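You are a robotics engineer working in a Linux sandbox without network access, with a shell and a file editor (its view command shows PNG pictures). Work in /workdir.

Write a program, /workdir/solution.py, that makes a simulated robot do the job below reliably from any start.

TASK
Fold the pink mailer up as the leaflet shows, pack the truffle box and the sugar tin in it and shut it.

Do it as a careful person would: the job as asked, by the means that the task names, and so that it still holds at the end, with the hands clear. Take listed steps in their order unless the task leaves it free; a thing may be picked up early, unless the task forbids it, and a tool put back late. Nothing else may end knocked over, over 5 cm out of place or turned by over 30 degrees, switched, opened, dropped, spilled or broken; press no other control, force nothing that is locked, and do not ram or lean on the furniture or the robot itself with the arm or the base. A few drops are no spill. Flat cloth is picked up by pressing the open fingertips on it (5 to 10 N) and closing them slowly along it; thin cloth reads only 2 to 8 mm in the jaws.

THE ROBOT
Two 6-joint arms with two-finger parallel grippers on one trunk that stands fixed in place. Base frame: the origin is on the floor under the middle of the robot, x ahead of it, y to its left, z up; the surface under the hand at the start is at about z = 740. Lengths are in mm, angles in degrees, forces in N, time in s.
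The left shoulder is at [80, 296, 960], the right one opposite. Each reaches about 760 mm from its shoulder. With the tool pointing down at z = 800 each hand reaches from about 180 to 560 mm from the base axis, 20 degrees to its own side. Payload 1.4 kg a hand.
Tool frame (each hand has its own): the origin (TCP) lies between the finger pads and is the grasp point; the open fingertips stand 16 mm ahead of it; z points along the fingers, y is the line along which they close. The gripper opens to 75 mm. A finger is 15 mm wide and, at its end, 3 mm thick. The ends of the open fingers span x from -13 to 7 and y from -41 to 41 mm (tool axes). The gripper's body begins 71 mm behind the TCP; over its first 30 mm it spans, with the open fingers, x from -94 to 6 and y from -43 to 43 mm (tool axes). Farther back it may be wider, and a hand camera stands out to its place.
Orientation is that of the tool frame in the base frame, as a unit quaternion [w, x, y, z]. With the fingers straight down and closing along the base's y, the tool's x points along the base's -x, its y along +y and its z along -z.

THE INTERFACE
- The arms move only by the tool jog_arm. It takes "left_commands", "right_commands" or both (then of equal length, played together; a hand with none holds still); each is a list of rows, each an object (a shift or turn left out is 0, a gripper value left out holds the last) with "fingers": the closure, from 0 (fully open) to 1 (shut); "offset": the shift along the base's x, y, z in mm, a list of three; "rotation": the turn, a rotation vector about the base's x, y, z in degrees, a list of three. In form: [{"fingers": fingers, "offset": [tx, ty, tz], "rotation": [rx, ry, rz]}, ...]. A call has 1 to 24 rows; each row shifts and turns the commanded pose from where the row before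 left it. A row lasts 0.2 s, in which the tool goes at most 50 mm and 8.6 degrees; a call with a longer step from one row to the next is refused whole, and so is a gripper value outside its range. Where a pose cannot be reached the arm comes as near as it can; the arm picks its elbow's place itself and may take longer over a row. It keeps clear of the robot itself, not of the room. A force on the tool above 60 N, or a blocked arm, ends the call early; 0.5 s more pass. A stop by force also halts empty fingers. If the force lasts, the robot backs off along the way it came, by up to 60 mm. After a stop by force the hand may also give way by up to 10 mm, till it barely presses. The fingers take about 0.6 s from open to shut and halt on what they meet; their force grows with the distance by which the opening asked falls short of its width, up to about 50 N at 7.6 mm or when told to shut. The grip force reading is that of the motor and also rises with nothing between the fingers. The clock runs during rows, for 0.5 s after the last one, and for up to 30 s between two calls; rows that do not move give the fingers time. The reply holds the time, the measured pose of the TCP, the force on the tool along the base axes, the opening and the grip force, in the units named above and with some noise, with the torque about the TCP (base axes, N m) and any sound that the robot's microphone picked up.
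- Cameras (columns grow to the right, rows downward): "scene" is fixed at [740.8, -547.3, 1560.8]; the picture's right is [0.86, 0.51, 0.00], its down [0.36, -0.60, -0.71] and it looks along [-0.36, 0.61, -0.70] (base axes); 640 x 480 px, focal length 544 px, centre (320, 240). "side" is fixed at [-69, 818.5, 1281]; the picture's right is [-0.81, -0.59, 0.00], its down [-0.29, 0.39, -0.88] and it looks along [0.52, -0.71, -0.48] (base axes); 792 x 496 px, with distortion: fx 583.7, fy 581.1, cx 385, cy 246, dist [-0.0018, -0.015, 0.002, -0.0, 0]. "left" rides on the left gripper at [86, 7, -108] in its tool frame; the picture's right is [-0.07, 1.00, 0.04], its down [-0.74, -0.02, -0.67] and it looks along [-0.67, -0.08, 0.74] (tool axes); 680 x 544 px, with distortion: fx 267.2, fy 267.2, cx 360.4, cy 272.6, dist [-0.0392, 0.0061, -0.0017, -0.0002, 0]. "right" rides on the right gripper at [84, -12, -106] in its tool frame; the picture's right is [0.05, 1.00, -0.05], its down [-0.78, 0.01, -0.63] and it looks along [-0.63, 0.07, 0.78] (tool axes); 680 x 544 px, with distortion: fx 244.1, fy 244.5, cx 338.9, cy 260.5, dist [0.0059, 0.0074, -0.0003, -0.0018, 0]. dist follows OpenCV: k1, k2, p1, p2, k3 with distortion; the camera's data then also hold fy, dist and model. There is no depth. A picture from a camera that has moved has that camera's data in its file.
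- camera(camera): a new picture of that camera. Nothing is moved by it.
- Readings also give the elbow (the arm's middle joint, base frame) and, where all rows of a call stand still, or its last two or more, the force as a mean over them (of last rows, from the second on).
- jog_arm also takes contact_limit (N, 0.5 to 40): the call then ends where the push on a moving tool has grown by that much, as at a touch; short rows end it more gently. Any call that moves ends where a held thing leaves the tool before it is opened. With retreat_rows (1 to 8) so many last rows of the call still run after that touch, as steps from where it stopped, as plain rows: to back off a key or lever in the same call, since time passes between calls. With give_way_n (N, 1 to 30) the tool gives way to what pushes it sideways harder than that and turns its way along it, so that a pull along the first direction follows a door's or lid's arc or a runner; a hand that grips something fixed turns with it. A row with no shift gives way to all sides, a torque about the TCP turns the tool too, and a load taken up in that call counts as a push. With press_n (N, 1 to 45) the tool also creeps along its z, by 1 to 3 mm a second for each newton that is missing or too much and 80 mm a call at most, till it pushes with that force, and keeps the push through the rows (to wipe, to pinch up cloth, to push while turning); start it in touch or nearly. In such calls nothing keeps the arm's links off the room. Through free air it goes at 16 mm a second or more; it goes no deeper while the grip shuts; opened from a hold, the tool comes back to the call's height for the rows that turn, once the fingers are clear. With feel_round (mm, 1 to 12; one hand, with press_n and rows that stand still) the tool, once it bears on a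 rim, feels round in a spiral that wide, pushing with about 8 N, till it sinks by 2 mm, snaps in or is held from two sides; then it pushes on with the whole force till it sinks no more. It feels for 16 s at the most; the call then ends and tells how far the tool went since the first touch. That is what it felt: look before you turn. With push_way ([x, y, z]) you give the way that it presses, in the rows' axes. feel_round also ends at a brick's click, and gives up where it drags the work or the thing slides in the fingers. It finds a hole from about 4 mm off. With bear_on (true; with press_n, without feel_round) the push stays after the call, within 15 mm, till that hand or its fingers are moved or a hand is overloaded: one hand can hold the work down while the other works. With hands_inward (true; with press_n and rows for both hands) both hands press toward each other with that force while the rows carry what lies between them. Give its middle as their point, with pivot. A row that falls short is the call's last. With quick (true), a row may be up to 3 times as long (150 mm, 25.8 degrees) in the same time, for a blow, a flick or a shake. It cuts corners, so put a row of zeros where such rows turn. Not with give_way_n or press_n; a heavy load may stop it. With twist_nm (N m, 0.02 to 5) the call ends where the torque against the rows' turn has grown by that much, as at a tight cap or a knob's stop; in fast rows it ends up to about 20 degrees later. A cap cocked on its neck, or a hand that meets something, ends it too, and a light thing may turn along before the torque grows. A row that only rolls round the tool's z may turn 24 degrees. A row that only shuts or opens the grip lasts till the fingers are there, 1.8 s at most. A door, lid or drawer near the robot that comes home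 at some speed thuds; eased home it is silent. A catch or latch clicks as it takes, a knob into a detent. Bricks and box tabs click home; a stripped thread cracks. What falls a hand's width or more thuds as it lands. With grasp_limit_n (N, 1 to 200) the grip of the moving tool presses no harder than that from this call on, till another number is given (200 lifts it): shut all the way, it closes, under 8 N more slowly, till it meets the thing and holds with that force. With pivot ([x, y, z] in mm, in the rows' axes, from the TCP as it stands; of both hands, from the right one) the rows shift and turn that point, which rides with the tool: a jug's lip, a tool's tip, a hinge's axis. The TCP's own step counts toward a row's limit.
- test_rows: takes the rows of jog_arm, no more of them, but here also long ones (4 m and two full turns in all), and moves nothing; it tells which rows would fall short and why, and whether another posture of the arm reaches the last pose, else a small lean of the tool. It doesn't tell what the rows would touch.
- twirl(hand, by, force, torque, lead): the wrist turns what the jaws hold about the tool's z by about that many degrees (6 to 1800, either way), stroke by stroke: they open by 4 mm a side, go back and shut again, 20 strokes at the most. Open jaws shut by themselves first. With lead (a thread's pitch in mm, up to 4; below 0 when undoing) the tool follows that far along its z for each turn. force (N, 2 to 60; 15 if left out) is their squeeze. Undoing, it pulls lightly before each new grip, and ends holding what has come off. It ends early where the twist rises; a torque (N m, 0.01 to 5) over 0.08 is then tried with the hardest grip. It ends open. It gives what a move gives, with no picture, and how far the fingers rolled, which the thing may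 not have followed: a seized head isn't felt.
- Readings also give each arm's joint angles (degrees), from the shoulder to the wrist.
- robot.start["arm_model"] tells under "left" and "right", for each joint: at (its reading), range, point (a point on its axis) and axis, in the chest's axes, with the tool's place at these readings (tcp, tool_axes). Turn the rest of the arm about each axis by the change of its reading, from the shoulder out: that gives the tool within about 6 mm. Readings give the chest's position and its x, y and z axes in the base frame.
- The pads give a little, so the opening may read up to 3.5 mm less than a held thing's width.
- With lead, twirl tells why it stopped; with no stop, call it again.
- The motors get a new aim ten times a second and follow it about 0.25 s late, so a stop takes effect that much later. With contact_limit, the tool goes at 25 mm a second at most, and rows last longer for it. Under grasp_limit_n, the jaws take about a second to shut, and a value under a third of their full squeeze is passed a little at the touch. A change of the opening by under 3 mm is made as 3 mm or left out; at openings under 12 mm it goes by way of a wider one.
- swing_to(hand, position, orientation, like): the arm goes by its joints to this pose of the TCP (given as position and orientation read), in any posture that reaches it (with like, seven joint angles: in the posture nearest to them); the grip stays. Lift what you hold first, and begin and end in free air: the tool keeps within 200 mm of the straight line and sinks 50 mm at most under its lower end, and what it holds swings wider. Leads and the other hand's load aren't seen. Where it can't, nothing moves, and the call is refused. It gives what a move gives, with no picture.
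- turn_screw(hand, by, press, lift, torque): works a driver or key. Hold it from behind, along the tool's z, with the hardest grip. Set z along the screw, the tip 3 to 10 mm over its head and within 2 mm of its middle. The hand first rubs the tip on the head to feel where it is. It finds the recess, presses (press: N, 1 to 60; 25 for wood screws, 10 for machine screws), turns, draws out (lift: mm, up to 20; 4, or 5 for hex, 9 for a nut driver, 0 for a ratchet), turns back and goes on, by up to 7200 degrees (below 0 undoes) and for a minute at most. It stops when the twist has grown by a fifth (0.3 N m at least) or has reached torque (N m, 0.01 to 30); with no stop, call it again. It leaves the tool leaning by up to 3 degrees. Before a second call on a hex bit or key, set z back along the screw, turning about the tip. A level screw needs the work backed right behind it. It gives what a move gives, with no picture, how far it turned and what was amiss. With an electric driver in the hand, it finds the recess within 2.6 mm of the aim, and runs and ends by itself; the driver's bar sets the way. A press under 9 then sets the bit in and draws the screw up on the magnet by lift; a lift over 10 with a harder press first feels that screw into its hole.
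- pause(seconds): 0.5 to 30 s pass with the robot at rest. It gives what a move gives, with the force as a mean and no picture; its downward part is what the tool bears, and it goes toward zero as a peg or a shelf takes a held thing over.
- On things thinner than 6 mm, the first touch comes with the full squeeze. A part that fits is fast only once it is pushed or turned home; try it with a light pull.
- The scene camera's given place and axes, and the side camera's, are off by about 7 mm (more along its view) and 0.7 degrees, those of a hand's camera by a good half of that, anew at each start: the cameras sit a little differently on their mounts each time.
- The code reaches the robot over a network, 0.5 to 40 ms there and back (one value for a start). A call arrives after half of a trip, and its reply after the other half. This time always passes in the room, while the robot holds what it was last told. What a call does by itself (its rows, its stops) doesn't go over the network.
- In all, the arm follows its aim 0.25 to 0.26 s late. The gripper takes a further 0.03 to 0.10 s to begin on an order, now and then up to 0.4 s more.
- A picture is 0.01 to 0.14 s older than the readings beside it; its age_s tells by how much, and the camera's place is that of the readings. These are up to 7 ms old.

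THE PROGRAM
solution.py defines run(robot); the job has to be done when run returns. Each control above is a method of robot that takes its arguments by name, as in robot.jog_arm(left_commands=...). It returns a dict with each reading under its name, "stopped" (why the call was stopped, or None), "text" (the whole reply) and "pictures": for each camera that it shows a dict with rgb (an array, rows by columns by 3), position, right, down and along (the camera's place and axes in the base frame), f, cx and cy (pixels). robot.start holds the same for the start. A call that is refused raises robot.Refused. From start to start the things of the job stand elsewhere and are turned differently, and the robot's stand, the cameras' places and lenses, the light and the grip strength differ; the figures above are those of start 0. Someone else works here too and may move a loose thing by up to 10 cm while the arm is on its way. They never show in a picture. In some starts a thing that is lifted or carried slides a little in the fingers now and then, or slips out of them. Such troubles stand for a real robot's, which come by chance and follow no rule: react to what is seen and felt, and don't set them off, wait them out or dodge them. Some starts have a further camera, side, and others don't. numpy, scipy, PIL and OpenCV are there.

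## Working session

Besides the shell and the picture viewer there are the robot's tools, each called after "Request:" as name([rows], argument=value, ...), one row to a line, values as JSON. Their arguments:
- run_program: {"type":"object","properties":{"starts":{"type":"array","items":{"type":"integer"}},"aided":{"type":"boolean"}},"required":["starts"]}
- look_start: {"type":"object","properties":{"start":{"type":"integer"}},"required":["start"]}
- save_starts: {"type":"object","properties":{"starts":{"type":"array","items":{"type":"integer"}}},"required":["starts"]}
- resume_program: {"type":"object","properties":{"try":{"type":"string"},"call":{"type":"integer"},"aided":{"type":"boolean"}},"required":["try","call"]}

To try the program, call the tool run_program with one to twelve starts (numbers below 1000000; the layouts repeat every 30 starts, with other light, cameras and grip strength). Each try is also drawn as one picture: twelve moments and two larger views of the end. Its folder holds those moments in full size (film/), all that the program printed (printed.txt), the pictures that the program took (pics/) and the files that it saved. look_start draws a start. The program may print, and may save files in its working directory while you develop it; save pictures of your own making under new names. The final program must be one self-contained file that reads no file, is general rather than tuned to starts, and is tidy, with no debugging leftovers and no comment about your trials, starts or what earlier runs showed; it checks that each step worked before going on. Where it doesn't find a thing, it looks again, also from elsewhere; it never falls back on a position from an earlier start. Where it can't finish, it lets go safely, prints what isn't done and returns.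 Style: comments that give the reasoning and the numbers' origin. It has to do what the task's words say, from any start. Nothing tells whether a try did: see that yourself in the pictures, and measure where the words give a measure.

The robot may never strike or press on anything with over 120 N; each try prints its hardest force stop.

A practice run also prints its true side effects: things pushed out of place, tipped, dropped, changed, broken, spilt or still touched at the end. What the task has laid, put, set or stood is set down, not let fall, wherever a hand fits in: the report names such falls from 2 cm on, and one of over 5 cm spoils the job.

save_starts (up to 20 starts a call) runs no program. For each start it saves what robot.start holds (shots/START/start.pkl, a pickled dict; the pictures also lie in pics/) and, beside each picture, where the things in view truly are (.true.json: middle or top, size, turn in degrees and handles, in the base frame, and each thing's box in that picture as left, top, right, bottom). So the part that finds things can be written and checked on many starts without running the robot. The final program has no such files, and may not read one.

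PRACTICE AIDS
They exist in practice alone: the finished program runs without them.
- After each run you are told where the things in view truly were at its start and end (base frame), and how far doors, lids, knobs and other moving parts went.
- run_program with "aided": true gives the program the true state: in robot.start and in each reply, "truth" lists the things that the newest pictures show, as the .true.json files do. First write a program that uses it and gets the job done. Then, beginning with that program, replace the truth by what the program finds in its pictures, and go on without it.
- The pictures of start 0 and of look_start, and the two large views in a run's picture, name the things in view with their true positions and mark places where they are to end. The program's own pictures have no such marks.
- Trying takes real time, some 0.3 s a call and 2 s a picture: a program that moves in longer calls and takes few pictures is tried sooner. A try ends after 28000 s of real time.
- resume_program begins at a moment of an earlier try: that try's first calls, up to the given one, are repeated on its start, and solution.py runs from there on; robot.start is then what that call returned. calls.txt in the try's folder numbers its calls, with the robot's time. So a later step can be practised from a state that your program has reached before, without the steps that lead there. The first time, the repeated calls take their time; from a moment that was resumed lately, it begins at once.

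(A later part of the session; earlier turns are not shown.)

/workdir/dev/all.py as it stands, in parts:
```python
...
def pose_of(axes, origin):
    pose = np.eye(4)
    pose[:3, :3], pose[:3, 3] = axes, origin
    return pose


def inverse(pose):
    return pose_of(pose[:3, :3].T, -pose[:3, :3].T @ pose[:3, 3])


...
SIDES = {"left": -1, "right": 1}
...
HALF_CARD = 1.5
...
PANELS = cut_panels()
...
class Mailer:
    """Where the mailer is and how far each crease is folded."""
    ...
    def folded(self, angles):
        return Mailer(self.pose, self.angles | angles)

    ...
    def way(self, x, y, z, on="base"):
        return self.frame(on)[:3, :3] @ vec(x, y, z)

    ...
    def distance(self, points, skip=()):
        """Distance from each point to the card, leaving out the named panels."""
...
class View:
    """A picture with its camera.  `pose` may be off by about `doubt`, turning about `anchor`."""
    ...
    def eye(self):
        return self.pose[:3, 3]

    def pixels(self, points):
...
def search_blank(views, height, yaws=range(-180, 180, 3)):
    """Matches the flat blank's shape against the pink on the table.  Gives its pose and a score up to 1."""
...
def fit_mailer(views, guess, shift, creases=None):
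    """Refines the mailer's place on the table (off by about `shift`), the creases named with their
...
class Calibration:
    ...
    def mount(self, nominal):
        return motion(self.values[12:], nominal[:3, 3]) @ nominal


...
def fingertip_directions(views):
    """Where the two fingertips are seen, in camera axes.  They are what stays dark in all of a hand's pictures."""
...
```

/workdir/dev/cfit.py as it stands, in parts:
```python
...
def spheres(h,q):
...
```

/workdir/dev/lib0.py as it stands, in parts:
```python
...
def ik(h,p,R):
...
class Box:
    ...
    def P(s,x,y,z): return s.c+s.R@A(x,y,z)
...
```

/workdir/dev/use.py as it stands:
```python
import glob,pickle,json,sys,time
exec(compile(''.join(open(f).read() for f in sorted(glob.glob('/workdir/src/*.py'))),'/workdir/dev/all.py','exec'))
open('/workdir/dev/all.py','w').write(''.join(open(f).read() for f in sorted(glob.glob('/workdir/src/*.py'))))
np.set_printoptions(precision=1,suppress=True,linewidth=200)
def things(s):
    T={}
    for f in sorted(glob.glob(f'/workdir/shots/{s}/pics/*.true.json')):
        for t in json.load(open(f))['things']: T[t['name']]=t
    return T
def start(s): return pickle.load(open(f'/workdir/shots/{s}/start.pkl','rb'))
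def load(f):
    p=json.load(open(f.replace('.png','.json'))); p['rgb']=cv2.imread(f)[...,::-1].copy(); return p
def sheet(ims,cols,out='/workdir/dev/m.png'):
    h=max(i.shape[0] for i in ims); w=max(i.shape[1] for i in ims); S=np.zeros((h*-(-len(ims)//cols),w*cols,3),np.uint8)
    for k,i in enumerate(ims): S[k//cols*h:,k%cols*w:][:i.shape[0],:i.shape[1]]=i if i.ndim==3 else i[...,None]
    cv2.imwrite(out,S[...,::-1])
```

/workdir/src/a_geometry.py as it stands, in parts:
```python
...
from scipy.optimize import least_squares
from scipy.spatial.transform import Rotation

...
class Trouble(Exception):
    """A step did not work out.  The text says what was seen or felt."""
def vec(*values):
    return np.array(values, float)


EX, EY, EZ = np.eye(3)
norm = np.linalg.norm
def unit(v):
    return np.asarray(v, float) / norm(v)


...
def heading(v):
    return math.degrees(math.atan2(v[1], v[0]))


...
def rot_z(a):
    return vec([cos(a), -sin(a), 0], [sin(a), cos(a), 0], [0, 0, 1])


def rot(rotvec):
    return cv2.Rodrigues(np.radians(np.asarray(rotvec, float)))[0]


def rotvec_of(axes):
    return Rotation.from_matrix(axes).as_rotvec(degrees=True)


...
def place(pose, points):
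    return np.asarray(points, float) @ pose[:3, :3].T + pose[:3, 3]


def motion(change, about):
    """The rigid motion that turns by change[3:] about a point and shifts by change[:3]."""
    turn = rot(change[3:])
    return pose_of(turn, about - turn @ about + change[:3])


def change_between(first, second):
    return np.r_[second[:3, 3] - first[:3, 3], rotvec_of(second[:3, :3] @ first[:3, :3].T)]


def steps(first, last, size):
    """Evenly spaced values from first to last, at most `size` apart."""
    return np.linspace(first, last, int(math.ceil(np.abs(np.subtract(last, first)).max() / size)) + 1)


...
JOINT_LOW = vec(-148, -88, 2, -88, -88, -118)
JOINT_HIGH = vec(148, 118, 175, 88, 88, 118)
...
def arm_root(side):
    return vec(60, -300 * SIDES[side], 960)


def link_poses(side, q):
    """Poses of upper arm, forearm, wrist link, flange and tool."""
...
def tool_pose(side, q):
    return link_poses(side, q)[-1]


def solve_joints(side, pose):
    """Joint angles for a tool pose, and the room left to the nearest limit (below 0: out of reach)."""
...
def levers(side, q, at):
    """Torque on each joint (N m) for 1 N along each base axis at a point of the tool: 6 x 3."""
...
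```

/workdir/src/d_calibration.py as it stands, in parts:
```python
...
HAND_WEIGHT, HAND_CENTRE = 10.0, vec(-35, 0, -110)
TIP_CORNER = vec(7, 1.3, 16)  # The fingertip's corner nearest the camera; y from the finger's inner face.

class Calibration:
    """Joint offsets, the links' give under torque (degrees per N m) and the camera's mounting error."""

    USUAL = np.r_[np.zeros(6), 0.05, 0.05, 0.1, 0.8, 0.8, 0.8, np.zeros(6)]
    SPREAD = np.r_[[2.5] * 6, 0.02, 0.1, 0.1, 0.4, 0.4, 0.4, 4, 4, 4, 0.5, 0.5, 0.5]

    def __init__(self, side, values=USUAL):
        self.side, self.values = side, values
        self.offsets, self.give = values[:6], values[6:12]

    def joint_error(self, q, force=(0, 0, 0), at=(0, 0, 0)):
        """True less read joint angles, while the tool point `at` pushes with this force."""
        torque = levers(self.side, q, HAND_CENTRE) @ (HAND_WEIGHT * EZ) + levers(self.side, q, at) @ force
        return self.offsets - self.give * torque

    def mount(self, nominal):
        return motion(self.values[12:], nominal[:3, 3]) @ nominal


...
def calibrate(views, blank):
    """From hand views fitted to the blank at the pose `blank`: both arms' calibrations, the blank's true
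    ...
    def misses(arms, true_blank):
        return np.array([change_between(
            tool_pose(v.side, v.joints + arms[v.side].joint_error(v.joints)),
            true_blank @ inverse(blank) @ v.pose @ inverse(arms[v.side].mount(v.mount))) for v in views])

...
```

View /workdir/dev/m.png

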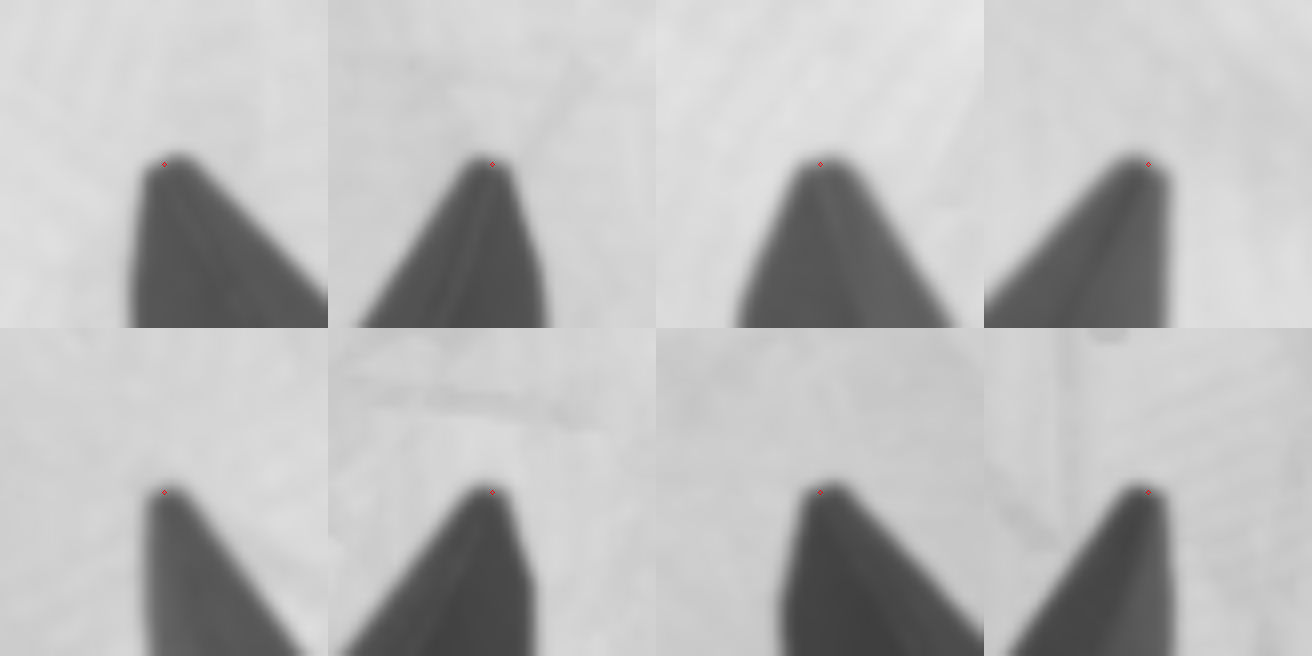

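```bash
cd /workdir; cat > dev/t.py <<'E'
from use import *
np.set_printoptions(precision=2); out=[]
for s in range(30):
    st=start(s)
    for h in SIDES:
        q=st[h+'_orientation']; T=pose_of(Rotation.from_quat([*q[1:],q[0]]).as_matrix(),st[h+'_position'])
        v=View(st['pictures'][h]); v.mount=inverse(T)@v.pose; v.gap=st[h+'_width']
        d=np.c_[fingertip_directions([v]),[1,1]]@v.mount[:3,:3].T; o=v.mount[:3,3]; P=o+d*((15.7-o[2])/d[:,2:])
        out.append([P[:,0].mean(),(P[0,1]-P[1,1]-v.gap)/2,P[:,1].mean(),P[0,0]-P[1,0]])
out=np.array(out); print(np.percentile(out,[5,25,50,75,95],axis=0),out.mean(0),out.std(0))
print([k for k in st if k!='pictures']); print(st['text'][-600:])
E
cd dev; python t.py; cd ..; python - <<'E'
import sys,re; sys.path.insert(0,'dev')
from cfit import *
for ll,rr,t in out:
    m=re.match(r'(left|right) hand would fall short: rows? (\d+)[^(]*\(row \d+: the [a-z ]*meet the robot[^;]*; short by ([\d.]+) mm and ([\d.]+)',t)
    if m:
        h=m[1]; p=(ll if h=='left' else rr)[int(m[2])-1]; q,mg=ik(h,*p); a,r,n=spheres(h,q); i=(a[:,0]-r+1000*np.array([k in('upper','elbow','fore') for k in n])).argmin()
        if float(m[3])<25: print(h,m[3],m[4],q,n[i],a[i],r[i])
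E
```

```text
[[  1.02  -4.94  -7.32 -12.18]
 [  3.91   0.    -2.17  -0.3 ]
 [  6.43   1.41   0.03   0.05]
 [  8.08   2.5    2.14   0.42]
 [ 15.15   4.24   4.72  12.74]] [ 6.53  0.93 -0.38 -0.18] [3.82 2.76 4.17 6.67]
['stopped', 'text', 't', 'left_position', 'left_orientation', 'left_contact_force', 'left_torque', 'left_width', 'left_gripper_force', 'left_joint angles', 'left_elbow', 'right_position', 'right_orientation', 'right_contact_force', 'right_torque', 'right_width', 'right_gripper_force', 'right_joint angles', 'right_elbow', 'chest position', 'chest axes', 'arm_model']
e: [-1.1, -0.7, -0.6]
left_torque: [0.0, 0.0, 0.02]
left_width: 75.0
left_gripper_force: 0.0
left_joint angles: [-17.6, 18.8, 0.0, 89.7, 71.3, 90.3, -18.0]
left_elbow: [160.0, 332.1, 1209.8]
right_position: [393.1, -411.8, 942.5]
right_orientation: [-0.002, 0.001, 1.0, -0.01]
right_contact_force: [-1.4, -0.1, 0.1]
right_torque: [-0.01, -0.02, 0.03]
right_width: 75.0
right_gripper_force: 0.1
right_joint angles: [-16.0, 27.4, 0.0, 79.1, 73.5, 91.1, -15.9]
right_elbow: [196.3, -339.0, 1194.0]
chest position: [0.1, -0.1, 960.1]
chest axes: [[1.0, -0.0002, 0.0], [0.0002, 1.0, 0.0], [0.0, 0.0, 1.0]]
Counter({'the arm would meet the other arm': 495, 'the arm would meet the robot': 66})
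left 24.0 5.0 [ 39.   55.3 118.3  33.9 -30.1  33.1] cam [153.  427.7 791.2] 15
left 8.0 3.0 [-43.5  -0.  158.4  11.   -9.3  53.5] j4 [ 180.4  185.8 1018.4] 36
left 18.0 13.0 [-80.  -34.9 152.3  68.3  17.8  27.4] j4 [  79.8  187.6 1117.1] 36
left 19.0 7.0 [-22.5  43.8 141.2  28.9 -36.4 101.4] tip [137.2 192.6 693.4] 5
left 18.0 8.0 [ -5.9  28.  130.4  71.9 -21.1  95.1] tip [152.4 268.7 820.1] 5
left 21.0 3.0 [-29.1  17.5 149.8  -7.3   6.8 -46.1] cam [162.8 137.6 829.1] 15
left 10.0 2.0 [-50.7  -3.  156.5   1.2   2.4   9.2] cam [141.1 238.5 864.8] 15
left 24.0 7.0 [ 10.2  42.3 141.7   7.2 -50.1  -8.9] cam [158.7 267.2 846.3] 15
left 24.0 1.0 [-20.2 -19.1 141.   58.    0.1  -9.1] cam [  89.4  266.2 1009.4] 15
left 5.0 1.0 [-49.2   5.5 145.2  42.5  23.7 -51.2] cam [ 64.8 175.1 902.3] 15
left 13.0 2.0 [ -7.   -7.  152.3  43.1  -7.5  26.4] cam [103.5 348.7 944.2] 15
left 10.0 4.0 [-63.6   5.4 126.7  55.4  -8.1  53.2] rail [113.2  53.8 940.3] 13
left 12.0 2.0 [-11.7  43.1 154.  -39.4 -21.  -41.9] cam [161.  175.3 783.3] 15
right 5.0 1.0 [ 57.   13.  138.8 -16.8 -30.5  55.4] cam [171.    3.4 853.7] 15
left 4.0 2.0 [-71.6  -8.9 162.9  -4.8  25.8  51.1] j4 [ 104.4  166.7 1026.8] 36
left 5.0 3.0 [-45.9 -15.  150.6  54.5   8.2  44.6] rail [133.8 175.6 905.5] 13
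left 24.0 9.0 [-52.4  17.7 153.2   8.9  -2.   43.1] rail [144.8 105.5 808.4] 13
right 23.0 5.0 [ 49.1  12.3 159.1 -48.7 -12.8  36. ] j4 [ 172.7 -170.   984.7] 36
left 7.0 4.0 [-36.9  18.2 161.3  -9.9  42.6  19.7] cam [141.9 320.9 866.8] 15
left 15.0 13.0 [-45.2  25.4 168.8 -20.8  59.2 102.6] j4 [152.8 206.8 946.3] 36
left 12.0 6.0 [ 12.4  52.4 167.8 -82.1 -41.1  94.5] j4 [174.2 325.2 895.2] 36
left 12.0 10.0 [-77.6 -27.2 149.   70.6  11.9  40.6] rail [ 57.9 187.3 938.8] 13
left 9.0 10.0 [-58.1  34.5 151.    2.1  44.5  48. ] j4 [168.6 125.4 927.9] 36
left 11.0 3.0 [ -2.4 -49.  165.5  47.6   9.4 -58.9] cam [ 93.  191.4 924. ] 15
left 7.0 2.0 [-38.2 -49.6 140.9  64.   11.4   9.9] cam [  73.6  330.5 1024.3] 15
left 15.0 1.0 [-19.2  16.2 147.6  12.3   3.9 -33.8] cam [145.6 193.9 861.2] 15
left 12.0 2.0 [ -4.5  18.5 148.6   1.  -29.6   2.3] cam [166.5 272.9 841.6] 15
left 9.0 5.0 [-54.7  15.5 146.   17.7  13.1  62.8] rail [166.5 107.8 820.4] 13
left 18.0 14.0 [-45.9  43.4 166.6 -52.   25.2 104.6] j4 [151.  206.2 909.8] 36
left 5.0 4.0 [-48.1 -26.9 167.3  22.3  23.7  82.8] j4 [ 128.8  223.3 1045.1] 36
```

```bash
cd /workdir; python - <<'E'
s=open('src/d_calibration.py').read()
s=s.replace("vec(7, 1.3, 16)  # The fingertip's corner nearest the camera; y from the finger's inner face.","vec(6.5, 1.7, 15.7)  # The fingertip's corner that the camera sees; y from the finger's inner face.")
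s=s.replace('''"""Joint offsets, the links' give under torque (degrees per N m) and the camera's mounting error."""''','''"""Joint offsets, the links' give (degrees per N m) and the mounting errors of camera and arm."""''')
s=s.replace("0.8, 0.8, 0.8, np.zeros(6)]","0.8, 0.8, 0.8, np.zeros(12)]").replace("0.02, 0.1, 0.1, 0.4, 0.4, 0.4, 4, 4, 4, 0.5, 0.5, 0.5]","0.02, 0.04, 0.04, 0.2, 0.2, 0.2, 3, 3, 3, 0.4, 0.4, 0.4, 5, 4, 3, 0.6, 0.6, 0.1]")
s=s.replace("values[:6], values[6:12]\n","values[:6], values[6:12]\n        self.root = motion(values[18:], arm_root(side))\n").replace("self.values[12:], nominal","self.values[12:18], nominal")
s=s.replace("            tool_pose(v.side, v.joints +","            arms[v.side].root @ tool_pose(v.side, v.joints +")
open('src/d_calibration.py','w').write(s)
E
cat > src/e_motion.py <<'E'
# ------------------------------------------------------------------------------------------------
# Moving.  The joints are springs, so a push is made by commanding each joint beyond its place by
# torque / stiffness, and it is felt from how far the joints stay behind their command.
# ------------------------------------------------------------------------------------------------

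STIFFNESS = np.radians([80, 80, 80, 10, 10, 10])  # N m per degree, from pressing on the table
FRICTION_LAG = vec(0.2, 0.42, 0.33, 0.3, 0.3, 0.2)  # degrees by which a moving joint trails
OPEN = 75.0
TIP = vec(2, 0, 16)  # the middle of the fingers' ends


class Aim:
    """A waypoint: the tool point `at` lies at `point` and pushes with `force`; the jaws are `gap` apart."""

    def __init__(self, point, axes, gap, at=TIP, force=(0, 0, 0)):
        self.point, self.axes, self.gap = vec(*point), axes, gap
        self.at, self.force = vec(*at), vec(*force)
        self.pose = pose_of(axes, self.point - axes @ self.at)

    def but(self, shift=0, **changes):
        given = dict(point=self.point + shift, axes=self.axes, gap=self.gap, at=self.at, force=self.force)
        return Aim(**given | changes)

    def slack(self, shift=0):
        return self.but(shift, force=(0, 0, 0))

    def toward(self, other, share):
        def mix(first, second):
            return first + (second - first) * share

        return Aim(mix(place(self.pose, other.at), other.point),
                   rot(rotvec_of(other.axes @ self.axes.T) * share) @ self.axes,
                   mix(self.gap, other.gap), other.at, mix(self.force, other.force))


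def tool_axes(camera_heading, lean=(0, 0)):
    """Fingers down, the camera toward a heading, then the wrist leant by so many degrees along x and y."""
    return rot((-lean[1], lean[0], 0)) @ rot_z(camera_heading) @ np.diag([1.0, -1, -1])


def balls(*stations):
    """A row of touching balls through stations (x, y, z, radius)."""
    return np.vstack([steps(vec(*a), vec(*b), max(4, 0.4 * (a[3] + b[3]))) for a, b in zip(stations, stations[1:])])


# The robot's shape as balls, from the given sizes and from pictures.  A finger is a three-cornered
# plate: its edge on the camera's side runs along z, the other at 45 degrees.
FINGER_BALLS = np.vstack([balls((5.7, 1.3, 14.7, 1.3), (-4, 11, -48, 11)),
                          balls((-1.5, 1.3, 14.7, 1.3), (-30, 6, -22, 6), (-52, 9, -43, 9), (-82, 11, -56, 11))])
HAND_BALLS = np.vstack([*(balls((-82, y, -68, 13), (-6, y, -68, 13)) for y in (-30, 0, 30)),
                        balls((-44, 0, -166, 29), (-44, 0, -100, 29)), balls((-10, 0, -120, 9), (75, 0, -120, 9)),
                        [(90, 0, -116, 24)]])
LINK_BALLS = [balls((0, 0, 130, 33), (0, 0, 264, 38)), balls((0, 0, 0, 48), (60, 0, 60, 48), (110, 0, 60, 30), (245, 0, 60, 30)),
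              vec((0, 0, 0, 36), (74, 0, 50, 32), (74, 0, 70, 32))]
FINGERS = 2 * len(FINGER_BALLS)
GRIPPER = FINGERS + len(HAND_BALLS)


def arm_balls(side, q, gap):
    """Centres and radii: first the fingers, then the rest of the hand, then the links."""
    *links, _, tool = link_poses(side, q)
    finger = FINGER_BALLS + vec(0, gap / 2, 0, 0)
    parts = [(tool, np.vstack([finger, finger * vec(1, -1, 1, 1), HAND_BALLS])), *zip(links, LINK_BALLS)]
    return np.vstack([place(pose, part[:, :3]) for pose, part in parts]), np.concatenate([p[:, 3] for _, p in parts])


class Arm:
    """One arm: what it was told, what it reads, and where it truly is."""

    def __init__(self, side, reply):
        self.side, self.sign = side, SIDES[side]
        self.calibration = Calibration(side)
        self.correction = np.eye(4)
        self.lag, self.trim = np.zeros(6), np.zeros(6)
        self.read(reply)
        self.told_gap = self.gap
        self.start_afresh()

    def read(self, reply):
        w, x, y, z = reply[f"{self.side}_orientation"]
        self.reading = pose_of(Rotation.from_quat([x, y, z, w]).as_matrix(), reply[f"{self.side}_position"])
        self.joints = solve_joints(self.side, self.reading)[0]
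        self.gap = reply[f"{self.side}_width"]

    def start_afresh(self):
        self.told, self.wanted, self.lag = self.reading, self.joints, np.zeros(6)
        self.aim_here()

    def aim_here(self):
        pose = self.correction @ tool_pose(self.side, self.wanted + self.calibration.joint_error(self.wanted))
        self.aim = Aim(place(pose, TIP), pose[:3, :3], self.told_gap)

    @property
    def pose(self):
        error = self.calibration.joint_error(self.joints, self.aim.force, self.aim.at)
        return self.correction @ tool_pose(self.side, self.joints + error)

    @property
    def point(self):
        return place(self.pose, self.aim.at)

    @property
    def push(self):
        """The force that the tool exerts, good to a newton or two."""
        behind = (solve_joints(self.side, self.told)[0] - self.lag - self.trim - self.joints) / FRICTION_LAG
        slopes = levers(self.side, self.joints, self.aim.at) / (STIFFNESS * FRICTION_LAG)[:, None]
        return np.linalg.lstsq(slopes, behind, rcond=None)[0]

    def joints_for(self, aim):
        """What the joints should read at an aim, what to add for its force, and the room to the limits."""
        q = solve_joints(self.side, inverse(self.correction) @ aim.pose)
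        wanted = q[0] - self.calibration.joint_error(q[0], aim.force, aim.at)
        spring = levers(self.side, wanted, aim.at) @ aim.force / STIFFNESS
        return wanted, spring, min(q[1], (wanted + spring - JOINT_LOW).min(), (JOINT_HIGH - wanted - spring).min())

    def balls_at(self, aim):
        centres, radii = arm_balls(self.side, solve_joints(self.side, inverse(self.correction) @ aim.pose)[0], aim.gap)
        return place(self.correction, centres), radii

    def row_to(self, aim):
        wanted, spring, _ = self.joints_for(aim)
        self.lag = np.clip(self.lag + 2 * (wanted - self.wanted), -FRICTION_LAG, FRICTION_LAG)
        change = change_between(self.told, tool_pose(self.side, wanted + spring + self.lag + self.trim))
        change /= max(1, norm(change[:3]) / 49, norm(change[3:]) / 8.5)
        self.told = pose_of(rot(change[3:]) @ self.told[:3, :3], self.told[:3, 3] + change[:3])
        self.aim, self.wanted = aim, wanted
        if abs(aim.gap - self.told_gap) > 3.1 or aim.gap == 0:  # The jaws make no steps under 3 mm.
            self.told_gap = aim.gap
        return {"offset": change[:3].tolist(), "rotation": change[3:].tolist(),
                "fingers": float(np.clip(1 - self.told_gap / OPEN, 0, 1))}


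class Rig:
    """Both arms and the cameras, with what is known of the things that they must keep clear of."""

    def __init__(self, robot):
        self.robot = robot
        self.left, self.right = self.arms = [Arm(side, robot.start) for side in SIDES]
        self.fixed_cameras = [name for name in ("scene", "side") if name in robot.start["pictures"]]
        self.mailer = None
        self.clicks = 0

    @property
    def table(self):
        return self.mailer.middle[2] - HALF_CARD

    def other(self, arm):
        return self.left if arm is self.right else self.right

    def take(self, reply):
        for arm in self.arms:
            arm.read(reply)
        self.clicks += reply["text"].count("click")

    def follow(self, paths, speed=30, rest=0, **options):
        """Runs arms through their lists of aims side by side, at `speed` millimetres a row."""
        rows = {arm: [] for arm in paths}
        for i in range(max(len(path) for path in paths.values())):
            legs = {arm: (arm.aim, path[min(i, len(path) - 1)]) for arm, path in paths.items()}
            # A newton of push is some 4 mm of command.
            count = math.ceil(max(max(norm(end.point - place(start.pose, end.at)) / speed, 0.5,
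                                      norm(end.force - start.force) * 4 / max(speed, 10),
                                      norm(rotvec_of(end.axes @ start.axes.T)) / min(7.5, speed))
                                  for start, end in legs.values()) - 1e-6)
            for arm, (start, end) in legs.items():
                rows[arm] += [arm.row_to(start.toward(end, (k + 1) / count)) for k in range(count)]
        rows = {f"{arm.side}_commands": own + [{"offset": [0, 0, 0]}] * rest for arm, own in rows.items()}
        for first in range(0, max(map(len, rows.values())), 24):
            reply = self.robot.jog_arm(**{key: own[first:first + 24] for key, own in rows.items()}, **options)
            self.take(reply)
            if reply["stopped"] or "short" in reply["text"]:
                for arm in paths:
                    arm.start_afresh()
                raise Trouble(f"a move ended early: {reply['stopped'] or 'out of reach'}")

    def move(self, arm, *aims, **options):
        self.follow({arm: aims}, **options)

    def settle(self, *arms, within=0.8):
        """In free air: takes out what friction leaves between the joints and their aim."""
        for _ in range(3):
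            off = [arm for arm in arms if norm(arm.point - arm.aim.point) > within]
            if not off:
                return
            for arm in off:
                arm.trim = np.clip(arm.trim + 0.8 * (arm.wanted - arm.joints), -2.5, 2.5)
            self.follow({arm: [arm.aim] for arm in off})

    def room(self, aims, mailer=None, touching=()):
        """The least spare room (about millimetres) with the arms at these aims.  The fingers may touch
        the table and the panels named."""
        mailer, spare, shapes = mailer or self.mailer, [], []
        for arm, aim in aims.items():
            wanted, spring, joint_room = arm.joints_for(aim)
            if joint_room < 0:
                return joint_room - 50
            centres, radii = arm.balls_at(aim)
            spare += [2 * joint_room, (centres[FINGERS:, 2] - radii[FINGERS:]).min() - self.table - 8,
                      (mailer.distance(centres[FINGERS:]) - radii[FINGERS:]).min() - 3,
                      (mailer.distance(centres[:FINGERS], touching) - radii[:FINGERS]).min() * 2]
            # The robot keeps itself clear by the commanded posture, which includes the push.
            told = arm_balls(arm.side, wanted + spring, aim.gap)[0] if spring.any() else centres
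            spare.append((told[:, 0] - radii)[np.r_[:GRIPPER, -3:0]].min() - 160)
            shapes.append((centres, told))
        if len(shapes) == 2:
            true, told = (cdist(first, second) - radii - radii[:, None] for first, second in zip(*shapes))
            spare += [true.min() - 3, told[GRIPPER:].min() - 22, told[:, GRIPPER:].min() - 22]
        return min(spare)

    def travel(self, arm, goal):
        """Takes one arm through free air, joint by joint, by way of a detour if the straight way is blocked."""
        other, start = self.other(arm), arm.aim.slack()
        arm.correction, arm.trim = arm.calibration.root, np.zeros(6)

        def between(first, last):
            ends = [solve_joints(arm.side, inverse(arm.correction) @ aim.pose)[0] for aim in (first, last)]
            poses = [arm.correction @ tool_pose(arm.side, q) for q in steps(*ends, 5)[1:-1]]
            return [Aim(place(pose, TIP), pose[:3, :3], last.gap) for pose in poses] + [last]

        def spare(aim):
            return min(self.room({arm: aim, other: other.aim}), place(aim.pose, TIP)[2] - self.table - 50)

        def room_along(path):
            # Near its ends a path can have no more room than they have.
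            least = np.inf
            for k in sorted(range(len(path) - 1), key=lambda k: abs(k - len(path) / 2)):
                least = min(least, spare(path[k]) - min(20, at_start - 3 + 3 * k, at_goal + 3 * (len(path) - k - 3)))
                if least < best[0]:
                    break
            return least

        def detours(aim):
            return [[], *([aim.but(shift)] for shift in (
                60 * EZ, -90 * aim.axes[:, 2], vec(0, -90 * arm.sign, 50), vec(-60, -40 * arm.sign, 50), 150 * EZ))]

        at_start, at_goal, best = spare(start), spare(goal), (-np.inf, None)
        routes = [[start, *out, *middle, *back, goal] for out in detours(start) for back in detours(goal)
                  for middle in ([], [self.parked(arm)])]
        for route in sorted(routes, key=len):
            if all(arm.joints_for(aim)[2] > 0 for aim in route[1:]):
                path = [aim for leg in zip(route, route[1:]) for aim in between(*leg)]
                best = max(best, (room_along(path), path), key=lambda entry: entry[0])
                if best[0] >= 0:
                    break
        if best[0] < -15:
            raise Trouble(f"no free way for the {arm.side} arm")
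        self.move(arm, *best[1], speed=45)

    def parked(self, arm):
        return Aim((330, -340 * arm.sign, self.table + 200), tool_axes(180), arm.aim.gap)

    def park(self, *arms):
        for arm in arms:
            if norm(place(arm.aim.pose, TIP) - self.parked(arm).point) > 20:
                self.travel(arm, self.parked(arm))

    def fixed_views(self):
        return [View(self.robot.camera(camera=name)["pictures"][name]) for name in self.fixed_cameras]

    def view(self, arm):
        """A hand's picture, with the calibrated pose of its camera and the other arm masked."""
        view = View(self.robot.camera(camera=arm.side)["pictures"][arm.side])
        view.side, view.joints, view.gap = arm.side, arm.joints, arm.gap
        view.mount = inverse(arm.reading) @ view.pose
        view.pose = arm.pose @ arm.calibration.mount(view.mount)
        view.anchor, view.doubt = arm.pose[:3, 3], vec(1.5, 1.5, 1.5, 0.35, 0.35, 0.35)
        centres, radii = self.other(arm).balls_at(self.other(arm).aim)
        sizes = 1.25 * radii * view.focal[0] / np.maximum((centres - view.eye) @ view.pose[:3, 2], 40)
        for pixel, size in zip(view.pixels(centres[GRIPPER:]), sizes[GRIPPER:]):
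            cv2.circle(view.hidden, tuple(int(c) for c in pixel), int(size), 1, -1)
        return view


E
sed -i 's/^from scipy.spatial.transform import Rotation/from scipy.spatial.distance import cdist\nfrom scipy.spatial.transform import Rotation/' src/a_geometry.py
cat > src/g_survey.py <<'E'
# ------------------------------------------------------------------------------------------------
# Looking round.
# ------------------------------------------------------------------------------------------------

CAMERA_PLACE = vec(86, 0, -108)
CLEAR_SIGHT = unit((-0.45, 0, 0.89))  # the middle of what the hand does not hide from its camera


def sighting(target, axes, distance, gap=OPEN):
    """The aim from which the hand's camera sees a point from this far."""
    return Aim(target - distance * axes @ CLEAR_SIGHT + axes @ (TIP - CAMERA_PLACE), axes, gap)


def calibration_aims(rig, arm, count=9):
    """Postures that show the blank and differ as much as they can, in a short round."""
    target = rig.mailer.point(0, 50, 0)
    homeward = heading(arm_root(arm.side) - target)
    choices = [sighting(target, tool_axes(homeward + turn, lean), distance) for turn in range(-100, 101, 25)
               for lean in itertools.product((-35, -15, 5, 25), (-35, -12, 12, 35)) for distance in (290, 370)]
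    choices = [aim for aim in choices if aim.point[2] > rig.table + 120 and 260 < aim.point[0] < 540
               and rig.room({arm: aim, rig.other(arm): rig.other(arm).aim}) > 20]
    joints = vec(arm.joints, *(arm.joints_for(aim)[0] for aim in choices))
    apart, picked = cdist(*[joints * vec(3, 2, 1.5, 1, 1.2, 0.6)] * 2), [0]
    for _ in range(min(count, len(choices))):
        picked.append(int(apart[picked].min(0).argmax()))
    tour = [picked.pop(0)]
    while picked:
        tour.append(picked.pop(int(np.abs(joints[picked] - joints[tour[-1]]).max(1).argmin())))
    return [choices[i - 1] for i in tour[1:]]


def survey(rig):
    """Finds the blank and calibrates both arms on it.  Gives the hands' views."""
    views = [View(picture) for picture in rig.robot.start["pictures"].values()]
    rig.mailer = Mailer(search_blank(views, 741.5)[0])
    views = []
    rig.park(*rig.arms)
    for arm in rig.arms:
        for aim in calibration_aims(rig, arm):
            rig.travel(arm, aim)
            rig.move(arm, aim)
            view = rig.view(arm)
            yaw = round(heading(rig.mailer.axes[:, 0]))
            seen = search_blank([view], rig.mailer.middle[2], range(yaw - 9, yaw + 10, 3))[0]
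            view.pose, view.doubt = rig.mailer.pose @ inverse(seen) @ view.pose, vec(8, 8, 8, 2, 2, 2)
            if [fit_mailer([view], rig.mailer, 0.01) for _ in range(2)][-1][1] > 0.65:
                views.append(view)
        rig.park(arm)
    calibrations, blank, miss = calibrate(views, rig.mailer.pose)
    for view in views:
        view.pose = blank @ inverse(rig.mailer.pose) @ view.pose
    rig.mailer = Mailer(blank)
    for arm in rig.arms:
        arm.calibration = calibrations[arm.side]
        arm.correction = arm.calibration.root
        arm.aim_here()
    print(f"Calibrated on {len(views)} pictures to {miss:.1f} mm.")
    return views


def look(rig, *arms, shift=4, creases=None):
    """Measures the mailer anew from where these hands are, and corrects their own places by the same fit."""
    views = [rig.view(arm) for arm in arms]
    given = [view.pose for view in views]
    mailer, share = fit_mailer(views, rig.mailer, shift, creases)
    rig.mailer = mailer
    for arm, view, pose in zip(arms, views, given):
        arm.correction = view.pose @ inverse(pose) @ arm.correction
    return share


E
cat > dev/harness.py <<'E'
# ---- development harness (not part of the final program) ----
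import pickle, os, time, traceback
np.set_printoptions(precision=1,suppress=True,linewidth=200)
SHORT={p.name:''.join(w[0] for w in p.name.split()) for p in PANELS}
class Wrap:
    def __init__(s,robot,n=0): s.r=robot; s.start=robot.start; s.n=n; s.truth={}; s.pics=[]; s.t=0
    def __getattr__(s,k):
        def f(**kw):
            s.n+=1; r=getattr(s.r,k)(**kw); s.t=r.get('t',s.t)
            if k=='camera': s.truth.update({t['name']:t for t in r.get('truth') or []}); s.pics=s.pics[-3:]+[s.n]
            for l in r['text'].split('\n'):
                if 'sound' in l or 'short' in l: print('  #%d'%s.n,l[:200])
            return r
        return f
def angs(d): return ' '.join('%s=%.0f'%(SHORT[k],v) for k,v in d.items() if abs(v)>.7)
def truth(rig,*cams,tag='',use=False):
    R=rig.robot
    if cams: R.truth={}
    for c in cams: R.camera(camera=c)
    m=R.truth.get('pink mailer'); A={p.name:R.truth['pink mailer '+p.name]['now'] for p in PANELS[1:] if 'pink mailer '+p.name in R.truth}
    if m: print('  #%d TRUE'%R.n,tag,[int(v) for v in m['centre']],int(m['yaw']),m['tilt'] or '',angs(A))
    if use: rig.mailer=rig.mailer.folded(A)
    return A
def show(rig,arm,tag=''):
    M=rig.mailer; print('  #%d'%rig.robot.n,tag,arm.side[0],place(inverse(M.pose),arm.point),'err',M.axes.T@(arm.point-arm.aim.point),'push',M.axes.T@arm.push,'w',arm.gap)
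_look=look
def look(rig,*arms,**kw):
    R=rig.robot; R.truth={}; guess=rig.mailer; got=[]; v0=rig.view
    def view(arm):
        v=v0(arm); got.append((R.n,arm.side,v.pose,v.anchor,np.packbits(v.hidden)))
        if CHEAT: rig.mailer=rig.mailer.folded({p.name:R.truth['pink mailer '+p.name]['now'] for p in PANELS[1:] if 'pink mailer '+p.name in R.truth})
        return v
    rig.view=view
    try: r=_look(rig,*arms,**kw)
    finally:
        del rig.view
        pickle.dump(dict(views=got,pose=guess.pose,angles=guess.angles,kw=kw,truth=R.truth,out=(rig.mailer.pose,rig.mailer.angles)),open('look%03d.pkl'%R.n,'wb'))
    M=rig.mailer
    if VERBOSE:
        print('  #%d look'%R.n,''.join(a.side[0] for a in arms),'%.2f'%r,M.middle[:2],'%.1f'%heading(M.axes[:,0]),angs({k:M.angles[k] for k in kw.get('creases') or {}}),'corr',*[place(a.correction@inverse(a.calibration.root),a.point)-a.point for a in arms]); truth(rig)
    return r
def pack_state(o):
    if isinstance(o,(list,tuple)): return type(o)(pack_state(x) for x in o)
    if isinstance(o,dict): return {k:pack_state(v) for k,v in o.items()}
    if type(o).__name__ in globals() and hasattr(o,'__dict__'): return {'__cls':type(o).__name__,**{k:pack_state(v) for k,v in o.__dict__.items() if k not in('robot','arms')}}
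    return o
def unpack_state(o):
    if isinstance(o,(list,tuple)): return type(o)(unpack_state(x) for x in o)
    if isinstance(o,dict):
        d={k:unpack_state(v) for k,v in o.items() if k!='__cls'}
        if '__cls' not in o: return d
        x=object.__new__(globals()[o['__cls']]); x.__dict__.update(d)
        if o['__cls']=='Mailer': x.__init__(x.pose,x.angles)
        return x
    return o
def save(rig,name):
    pickle.dump((rig.robot.n,pack_state(rig)),open('ck_%s.pkl'%name,'wb')); print('CK',name,'call',rig.robot.n,'t %.0f'%rig.robot.t)
def restore(robot,run,name):
    import glob
    n,st=pickle.load(open(glob.glob('/workdir/runs/%s*/ck_%s.pkl'%(run,name))[0],'rb')); rig=unpack_state(st); rig.arms=[rig.left,rig.right]
    if robot: rig.robot=Wrap(robot,n)
    return rig
CHEAT=False; VERBOSE=True
E
cat > dev/mk.sh <<'E'
#!/bin/bash
cd /workdir; cat src/*.py dev/harness.py dev/e.py > solution.py; python -m py_compile solution.py
E
chmod +x dev/mk.sh; cat >> dev/use.py <<'E'
exec(open('/workdir/dev/harness.py').read())
E
cat > dev/e.py <<'E'
def run(robot):
    rig=Rig(Wrap(robot)); t=time.time(); V=survey(rig); print(time.time()-t)
    for a in rig.arms: print(a.calibration.values)
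    save(rig,'cal')
    M=rig.mailer
    for a in rig.arms:
        for lean in [(10*a.sign,0),(40*a.sign,-20)]:
            A=Aim(M.point(60*a.sign,-20,40),M.axes@tool_axes(-90,lean),40); rig.travel(a,A); show(rig,a,'arr'); rig.settle(a); show(rig,a,'set'); look(rig,a)
            for d in [(0,0,-15),(20,0,0),(0,20,0),(-20,0,0),(0,-20,15)]: rig.move(a,a.aim.but(M.way(*d)),speed=6); show(rig,a,str(d))
        rig.park(a)
E
dev/mk.sh
```

```text
(no output)
```

Request:
run_program(starts=[21], aided=true)

```text
start 21: the program ran to its end; ended at 155 s after 104 calls; force stops 0; side effects: none; picture: runs/020_start21/film.png
truly, at the start (base frame, mm): pink mailer middle [382.0, 38.0, 747.0], turned -86.0 degrees; truffle box middle [544.0, 301.0, 755.0], turned 23.0 degrees; pink mailer inside top [386.0, 38.0, 748.0], turned -86.0 degrees; sugar tin middle [346.0, -356.0, 754.0], turned 160.0 degrees; pink mailer right front ear middle [300.0, -85.0, 747.0], turned to -0.0 degrees (shut 90.0, open 0.0); pink mailer right wall top middle [394.0, -126.0, 746.0], turned to 0.0 degrees (shut 90.0, open 0.0); pink mailer right outer wall middle [392.0, -89.0, 747.0], turned to -0.0 degrees (shut 90.0, open 0.0); pink mailer right inner wall middle [397.0, -162.0, 746.0], turned to 0.0 degrees (shut 90.0, open 0.0); copper post middle [259.0, 445.0, 776.0], turned 49.0 degrees; copper post middle [250.0, 502.0, 776.0], turned -23.0 degrees; copper post middle [292.0, 380.0, 776.0], turned -50.0 degrees; pink mailer front wall middle [290.0, 30.0, 747.0], turned to 0.0 degrees (shut 90.0, open 0.0); copper post middle [254.0, 605.0, 776.0], turned -49.0 degrees; pink mailer right back ear middle [482.0, -71.0, 747.0], turned to -0.0 degrees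 (shut 90.0, open 0.0); pink mailer back wall middle [474.0, 45.0, 747.0], turned to 0.0 degrees (shut 90.0, open 0.0); napkin holder middle [477.0, 493.0, 760.0], turned -79.0 degrees
truly, at the end (base frame, mm): pink mailer middle [382.0, 38.0, 747.0], turned -86.0 degrees; truffle box middle [544.0, 301.0, 755.0], turned 23.0 degrees; pink mailer inside top [386.0, 38.0, 748.0], turned -86.0 degrees; sugar tin middle [346.0, -356.0, 754.0], turned 160.0 degrees; copper post middle [292.0, 380.0, 776.0], turned -50.0 degrees; copper post middle [259.0, 445.0, 776.0], turned 49.0 degrees; pink mailer left inner wall middle [366.0, 237.0, 747.0], turned to -0.0 degrees (shut 90.0, open 0.0); pink mailer left wall top middle [369.0, 201.0, 747.0], turned to -0.0 degrees (shut 90.0, open 0.0); copper post middle [250.0, 502.0, 776.0], turned -23.0 degrees; pink mailer left outer wall middle [372.0, 164.0, 747.0], turned to 0.0 degrees (shut 90.0, open 0.0); pink mailer right inner wall middle [397.0, -162.0, 746.0], turned to 0.0 degrees (shut 90.0, open 0.0); pink mailer left front ear middle [282.0, 146.0, 747.0], turned to 0.0 degrees (shut 90.0, open 0.0); napkin holder middle [477.0, 493.0, 760.0], turned -79.0 degrees; pink mailer left back ear middle [464.0, 161.0, 747.0], turned to -0.0 degrees (shut 90.0, open 0.0); pink mailer right wall top middle [394.0, -126.0, 746.0], turned to 0.0 degrees (shut 90.0, open 0.0); white globe middle [478.0, -564.0, 770.0], turned -56.0 degrees
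truly, parts that move: pink mailer right front ear turns from 90 (shut) to 0 (open) degrees: -0 at the start, -0 to -0 on the way, -0 at the end; pink mailer right wall top turns from 90 (shut) to 0 (open) degrees: 0 at the start, 0 to 0 on the way, 0 at the end; pink mailer right outer wall turns from 90 (shut) to 0 (open) degrees: -0 at the start, -0 to -0 on the way, -0 at the end; pink mailer right inner wall turns from 90 (shut) to 0 (open) degrees: 0 at the start, 0 to 0 on the way, 0 at the end; pink mailer front wall turns from 90 (shut) to 0 (open) degrees: 0 at the start, 0 to 0 on the way, 0 at the end; pink mailer right back ear turns from 90 (shut) to 0 (open) degrees: -0 at the start, -0 to -0 on the way, -0 at the end; pink mailer back wall turns from 90 (shut) to 0 (open) degrees: 0 at the start, 0 to 0 on the way, 0 at the end; pink mailer left inner wall turns from 90 (shut) to 0 (open) degrees: -0 at the start, -0 to -0 on the way, -0 at the end
7.4  26.7] err [0.1 1.4 1.7] push [ 0.2 -0.2 -0.4] w 40.0
  #67 (20, 0, 0) l [-40.8 -16.3  27.3] err [0.4 2.5 2.3] push [ 0.3 -0.4 -0.6] w 40.0
  #68 (0, 20, 0) l [-41.6   4.5  26.9] err [-0.4  3.4  1.9] push [ 0.8 -0.2 -1.6] w 40.0
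  #69 (-20, 0, 0) l [-62.    3.9  26.6] err [-0.8  2.7  1.6] push [ 0.7 -0.2 -1.1] w 40.0
  #70 (0, -20, 15) l [-62.7 -17.2  42.3] err [-1.5  1.6  2.3] push [ 0.9 -0.2 -1.8] w 40.0
  #72 arr l [-63.1 -21.   38.7] err [-1.9 -2.2 -1.3] push [ 1.6  0.5 -1.5] w 40.0
  #75 set l [-60.9 -19.2  39.1] err [ 0.3 -0.4 -0.9] push [-1.4 -0.5  1.4] w 40.0
  #76 look l 0.88 [381.   38.2] -84.7  corr [ 0.1 -0.  -1. ]
  #76 TRUE  [382, 38, 747] -86  
  #77 (0, 0, -15) l [-62.9 -14.6  26. ] err [-1.2  3.3  1. ] push [ 0.5 -0.3 -0. ] w 40.0
  #78 (20, 0, 0) l [-40.8 -13.7  27.8] err [0.8 4.3 2.8] push [-0.9 -0.7  1.6] w 40.0
  #79 (0, 20, 0) l [-41.6   7.4  27.6] err [0.  5.3 2.6] push [-0.4 -0.8  0.7] w 40.0
  #80 (-20, 0, 0) l [-62.5   5.8  27.4] err [-0.9  3.7  2.4] push [ 1.   0.  -0.3] w 40.0
  #81 (0, -20, 15) l [-61.9 -14.5  42.8] err [-0.3  3.4  2.8] push [ 1.2  0.1 -1.2] w 40.0
  #83 arr r [ 58.4 -18.   40.8] err [0.  0.1 0.8] push [ 0.2 -0.2  0.3] w 40.0
  #86 set r [ 57.2 -17.4  39.7] err [-1.1  0.7 -0.3] push [0.1 0.  0.1] w 40.0
  #87 look r 0.97 [382.   40.4] -84.8  corr [-0.2 -0.3 -0.4]
  #87 TRUE  [382, 38, 747] -86  
  #88 (0, 0, -15) r [ 62.  -22.6  24.8] err [ 1.4 -3.3 -0.2] push [-0.1  0.4 -0.1] w 40.0
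  #89 (20, 0, 0) r [ 83.2 -20.2  24.4] err [ 2.6 -1.  -0.6] push [-0.5  0.1 -1.1] w 40.0
  #90 (0, 20, 0) r [82.9  1.1 25.7] err [2.4 0.3 0.7] push [-0.8  0.1 -1.9] w 40.0
  #91 (-20, 0, 0) r [62.3 -0.  24.5] err [ 1.8 -0.8 -0.5] push [-0.2  0.1 -0.8] w 40.0
  #92 (0, -20, 15) r [ 63.8 -21.   39.2] err [ 3.3 -1.8 -0.8] push [-0.4  0.1 -0.8] w 40.0
  #94 arr r [ 60.4 -21.5  39.9] err [-0.1 -2.3 -0.1] push [ 0.7 -0.2  0.5] w 40.0
  #97 set r [ 60.9 -19.6  39.3] err [ 0.4 -0.4 -0.7] push [-0.5  0.3 -0.6] w 40.0
  #98 look r 0.87 [381.8  41. ] -84.9  corr [ 0.1 -0.  -0.9]
  #98 TRUE  [382, 38, 747] -86  
  #99 (0, 0, -15) r [ 61.2 -18.5  24.9] err [ 0.1  0.5 -0.1] push [-0.1  0.1  0.4] w 40.0
  #100 (20, 0, 0) r [ 82.7 -15.1  26.8] err [1.6 3.9 1.8] push [-2.2  0.7 -1.8] w 40.0
  #101 (0, 20, 0) r [82.2  5.9 26.8] err [1.1 4.8 1.8] push [-1.5  0.3 -1.2] w 40.0
  #102 (-20, 0, 0) r [62.1  5.6 28.1] err [1.  4.6 3.1] push [-1.6  0.2 -1.1] w 40.0
  #103 (0, -20, 15) r [ 61.5 -15.5  42.8] err [0.4 3.5 2.8] push [-1.2  0.1 -0.7] w 40.0
```

```bash
cd /workdir; head -12 runs/020_start21/printed.txt; tail -3 runs/020_start21/calls.txt | cut -c1-200; cat > dev/e.py <<'E'
def run(robot):
    rig=Rig(Wrap(robot)); M=rig.mailer=Mailer(pose_of(rot_z(-90),(385,0,745))); rng=np.random.default_rng(0); log=[]
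    FRICTION_LAG[:]=1e-6
    base={a:Aim(M.point(130*a.sign,-20,130),M.axes@tool_axes(-90,(20*a.sign,-15)),40) for a in rig.arms}
    for a in rig.arms: rig.travel(a,base[a])
    for i in range(40):
        d=rng.uniform(-15,15,3); sp=(3,8,25)[i%3]; s0={a:a.aim for a in rig.arms}
        for f in ([1,1] if i<30 else [.05,.1,.15,.2,.3,.4,.5,1,1,1]):
            rig.follow({a:[s0[a].toward(base[a].but(d),f)] for a in rig.arms},speed=sp)
            log.append([np.r_[i,sp,f,solve_joints(a.side,a.told)[0],a.joints,a.reading[:3,3]-a.told[:3,3]] for a in rig.arms])
    np.save('log.npy',log)
E
dev/mk.sh
```

```text
Calibrated on 18 pictures to 1.2 mm.
79.80671811103821
[ 0.2  0.7  0.2  1.9  3.2 -0.8  0.   0.   0.1  0.7  0.7  0.8 -0.1  1.8  0.1 -0.  -0.2 -0.   7.4 -4.7 -0.4 -0.4 -0.5  0. ]
[ 1.3  0.2  0.3 -1.3 -2.2 -2.4  0.1  0.1  0.1  0.6  0.8  0.8 -3.  -0.1  1.8 -0.1  0.2 -0.2  1.4  1.  -0.8  0.2 -0.6  0. ]
CK cal call 60 t 90
  #61 arr l [-61.3 -22.3  39.1] err [-1.3 -2.3 -0.9] push [-0.4  0.   1.1] w 40.0
  #64 set l [-60.4 -20.9  39.1] err [-0.4 -0.9 -0.9] push [-0.   0.1 -0. ] w 40.0
  #65 look l 0.97 [381.8  38.7] -84.8  corr [ 0.   0.1 -0.1]
  #65 TRUE  [382, 38, 747] -86  
  #66 (0, 0, -15) l [-61.2 -17.4  26.7] err [0.1 1.4 1.7] push [ 0.2 -0.2 -0.4] w 40.0
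  #67 (20, 0, 0) l [-40.8 -16.3  27.3] err [0.4 2.5 2.3] push [ 0.3 -0.4 -0.6] w 40.0
  #68 (0, 20, 0) l [-41.6   4.5  26.9] err [-0.4  3.4  1.9] push [ 0.8 -0.2 -1.6] w 40.0
102 148.8 s jog_arm
103 150.3 s jog_arm
104 154.5 s jog_arm
```

Request:
run_program(starts=[21])

```text
start 21: the program ran to its end; ended at 146 s after 162 calls; force stops 0; side effects: none; picture: runs/021_start21/film.png
truly, at the start (base frame, mm): pink mailer middle [382.0, 38.0, 747.0], turned -86.0 degrees; truffle box middle [544.0, 301.0, 755.0], turned 23.0 degrees; pink mailer inside top [386.0, 38.0, 748.0], turned -86.0 degrees; sugar tin middle [346.0, -356.0, 754.0], turned 160.0 degrees; pink mailer right front ear middle [300.0, -85.0, 747.0], turned to -0.0 degrees (shut 90.0, open 0.0); pink mailer right wall top middle [394.0, -126.0, 746.0], turned to 0.0 degrees (shut 90.0, open 0.0); pink mailer right outer wall middle [392.0, -89.0, 747.0], turned to -0.0 degrees (shut 90.0, open 0.0); pink mailer right inner wall middle [397.0, -162.0, 746.0], turned to 0.0 degrees (shut 90.0, open 0.0); copper post middle [259.0, 445.0, 776.0], turned 49.0 degrees; copper post middle [250.0, 502.0, 776.0], turned -23.0 degrees; copper post middle [292.0, 380.0, 776.0], turned -50.0 degrees; pink mailer front wall middle [290.0, 30.0, 747.0], turned to 0.0 degrees (shut 90.0, open 0.0); copper post middle [254.0, 605.0, 776.0], turned -49.0 degrees; pink mailer right back ear middle [482.0, -71.0, 747.0], turned to -0.0 degrees (shut 90.0, open 0.0); pink mailer back wall middle [474.0, 45.0, 747.0], turned to 0.0 degrees (shut 90.0, open 0.0); napkin holder middle [477.0, 493.0, 760.0], turned -79.0 degrees
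truly, at the end (base frame, mm): pink mailer middle [382.0, 38.0, 747.0], turned -86.0 degrees; truffle box middle [544.0, 301.0, 755.0], turned 23.0 degrees; pink mailer inside top [386.0, 38.0, 748.0], turned -86.0 degrees; sugar tin middle [346.0, -356.0, 754.0], turned 160.0 degrees; pink mailer left outer wall middle [372.0, 164.0, 747.0], turned to 0.0 degrees (shut 90.0, open 0.0); pink mailer left wall top middle [369.0, 201.0, 747.0], turned to -0.0 degrees (shut 90.0, open 0.0); pink mailer right wall top middle [394.0, -126.0, 746.0], turned to 0.0 degrees (shut 90.0, open 0.0); pink mailer right outer wall middle [392.0, -89.0, 747.0], turned to -0.0 degrees (shut 90.0, open 0.0); pink mailer left front ear middle [282.0, 146.0, 747.0], turned to 0.0 degrees (shut 90.0, open 0.0); pink mailer right inner wall middle [397.0, -162.0, 746.0], turned to 0.0 degrees (shut 90.0, open 0.0); pink mailer right front ear middle [300.0, -85.0, 747.0], turned to -0.0 degrees (shut 90.0, open 0.0); pink mailer left inner wall middle [366.0, 237.0, 747.0], turned to -0.0 degrees (shut 90.0, open 0.0); pink mailer left back ear middle [464.0, 161.0, 747.0], turned to -0.0 degrees (shut 90.0, open 0.0); pink mailer front wall middle [290.0, 30.0, 747.0], turned to 0.0 degrees (shut 90.0, open 0.0); pink mailer right back ear middle [482.0, -71.0, 747.0], turned to -0.0 degrees (shut 90.0, open 0.0); pink mailer back wall middle [474.0, 45.0, 747.0], turned to 0.0 degrees (shut 90.0, open 0.0)
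truly, parts that move: pink mailer right front ear turns from 90 (shut) to 0 (open) degrees: -0 at the start, -0 to -0 on the way, -0 at the end; pink mailer right wall top turns from 90 (shut) to 0 (open) degrees: 0 at the start, 0 to 0 on the way, 0 at the end; pink mailer right outer wall turns from 90 (shut) to 0 (open) degrees: -0 at the start, -0 to -0 on the way, -0 at the end; pink mailer right inner wall turns from 90 (shut) to 0 (open) degrees: 0 at the start, 0 to 0 on the way, 0 at the end; pink mailer front wall turns from 90 (shut) to 0 (open) degrees: 0 at the start, 0 to 0 on the way, 0 at the end; pink mailer right back ear turns from 90 (shut) to 0 (open) degrees: -0 at the start, -0 to -0 on the way, -0 at the end; pink mailer back wall turns from 90 (shut) to 0 (open) degrees: 0 at the start, 0 to 0 on the way, 0 at the end; pink mailer left outer wall turns from 90 (shut) to 0 (open) degrees: 0 at the start, 0 to 0 on the way, 0 at the end
```

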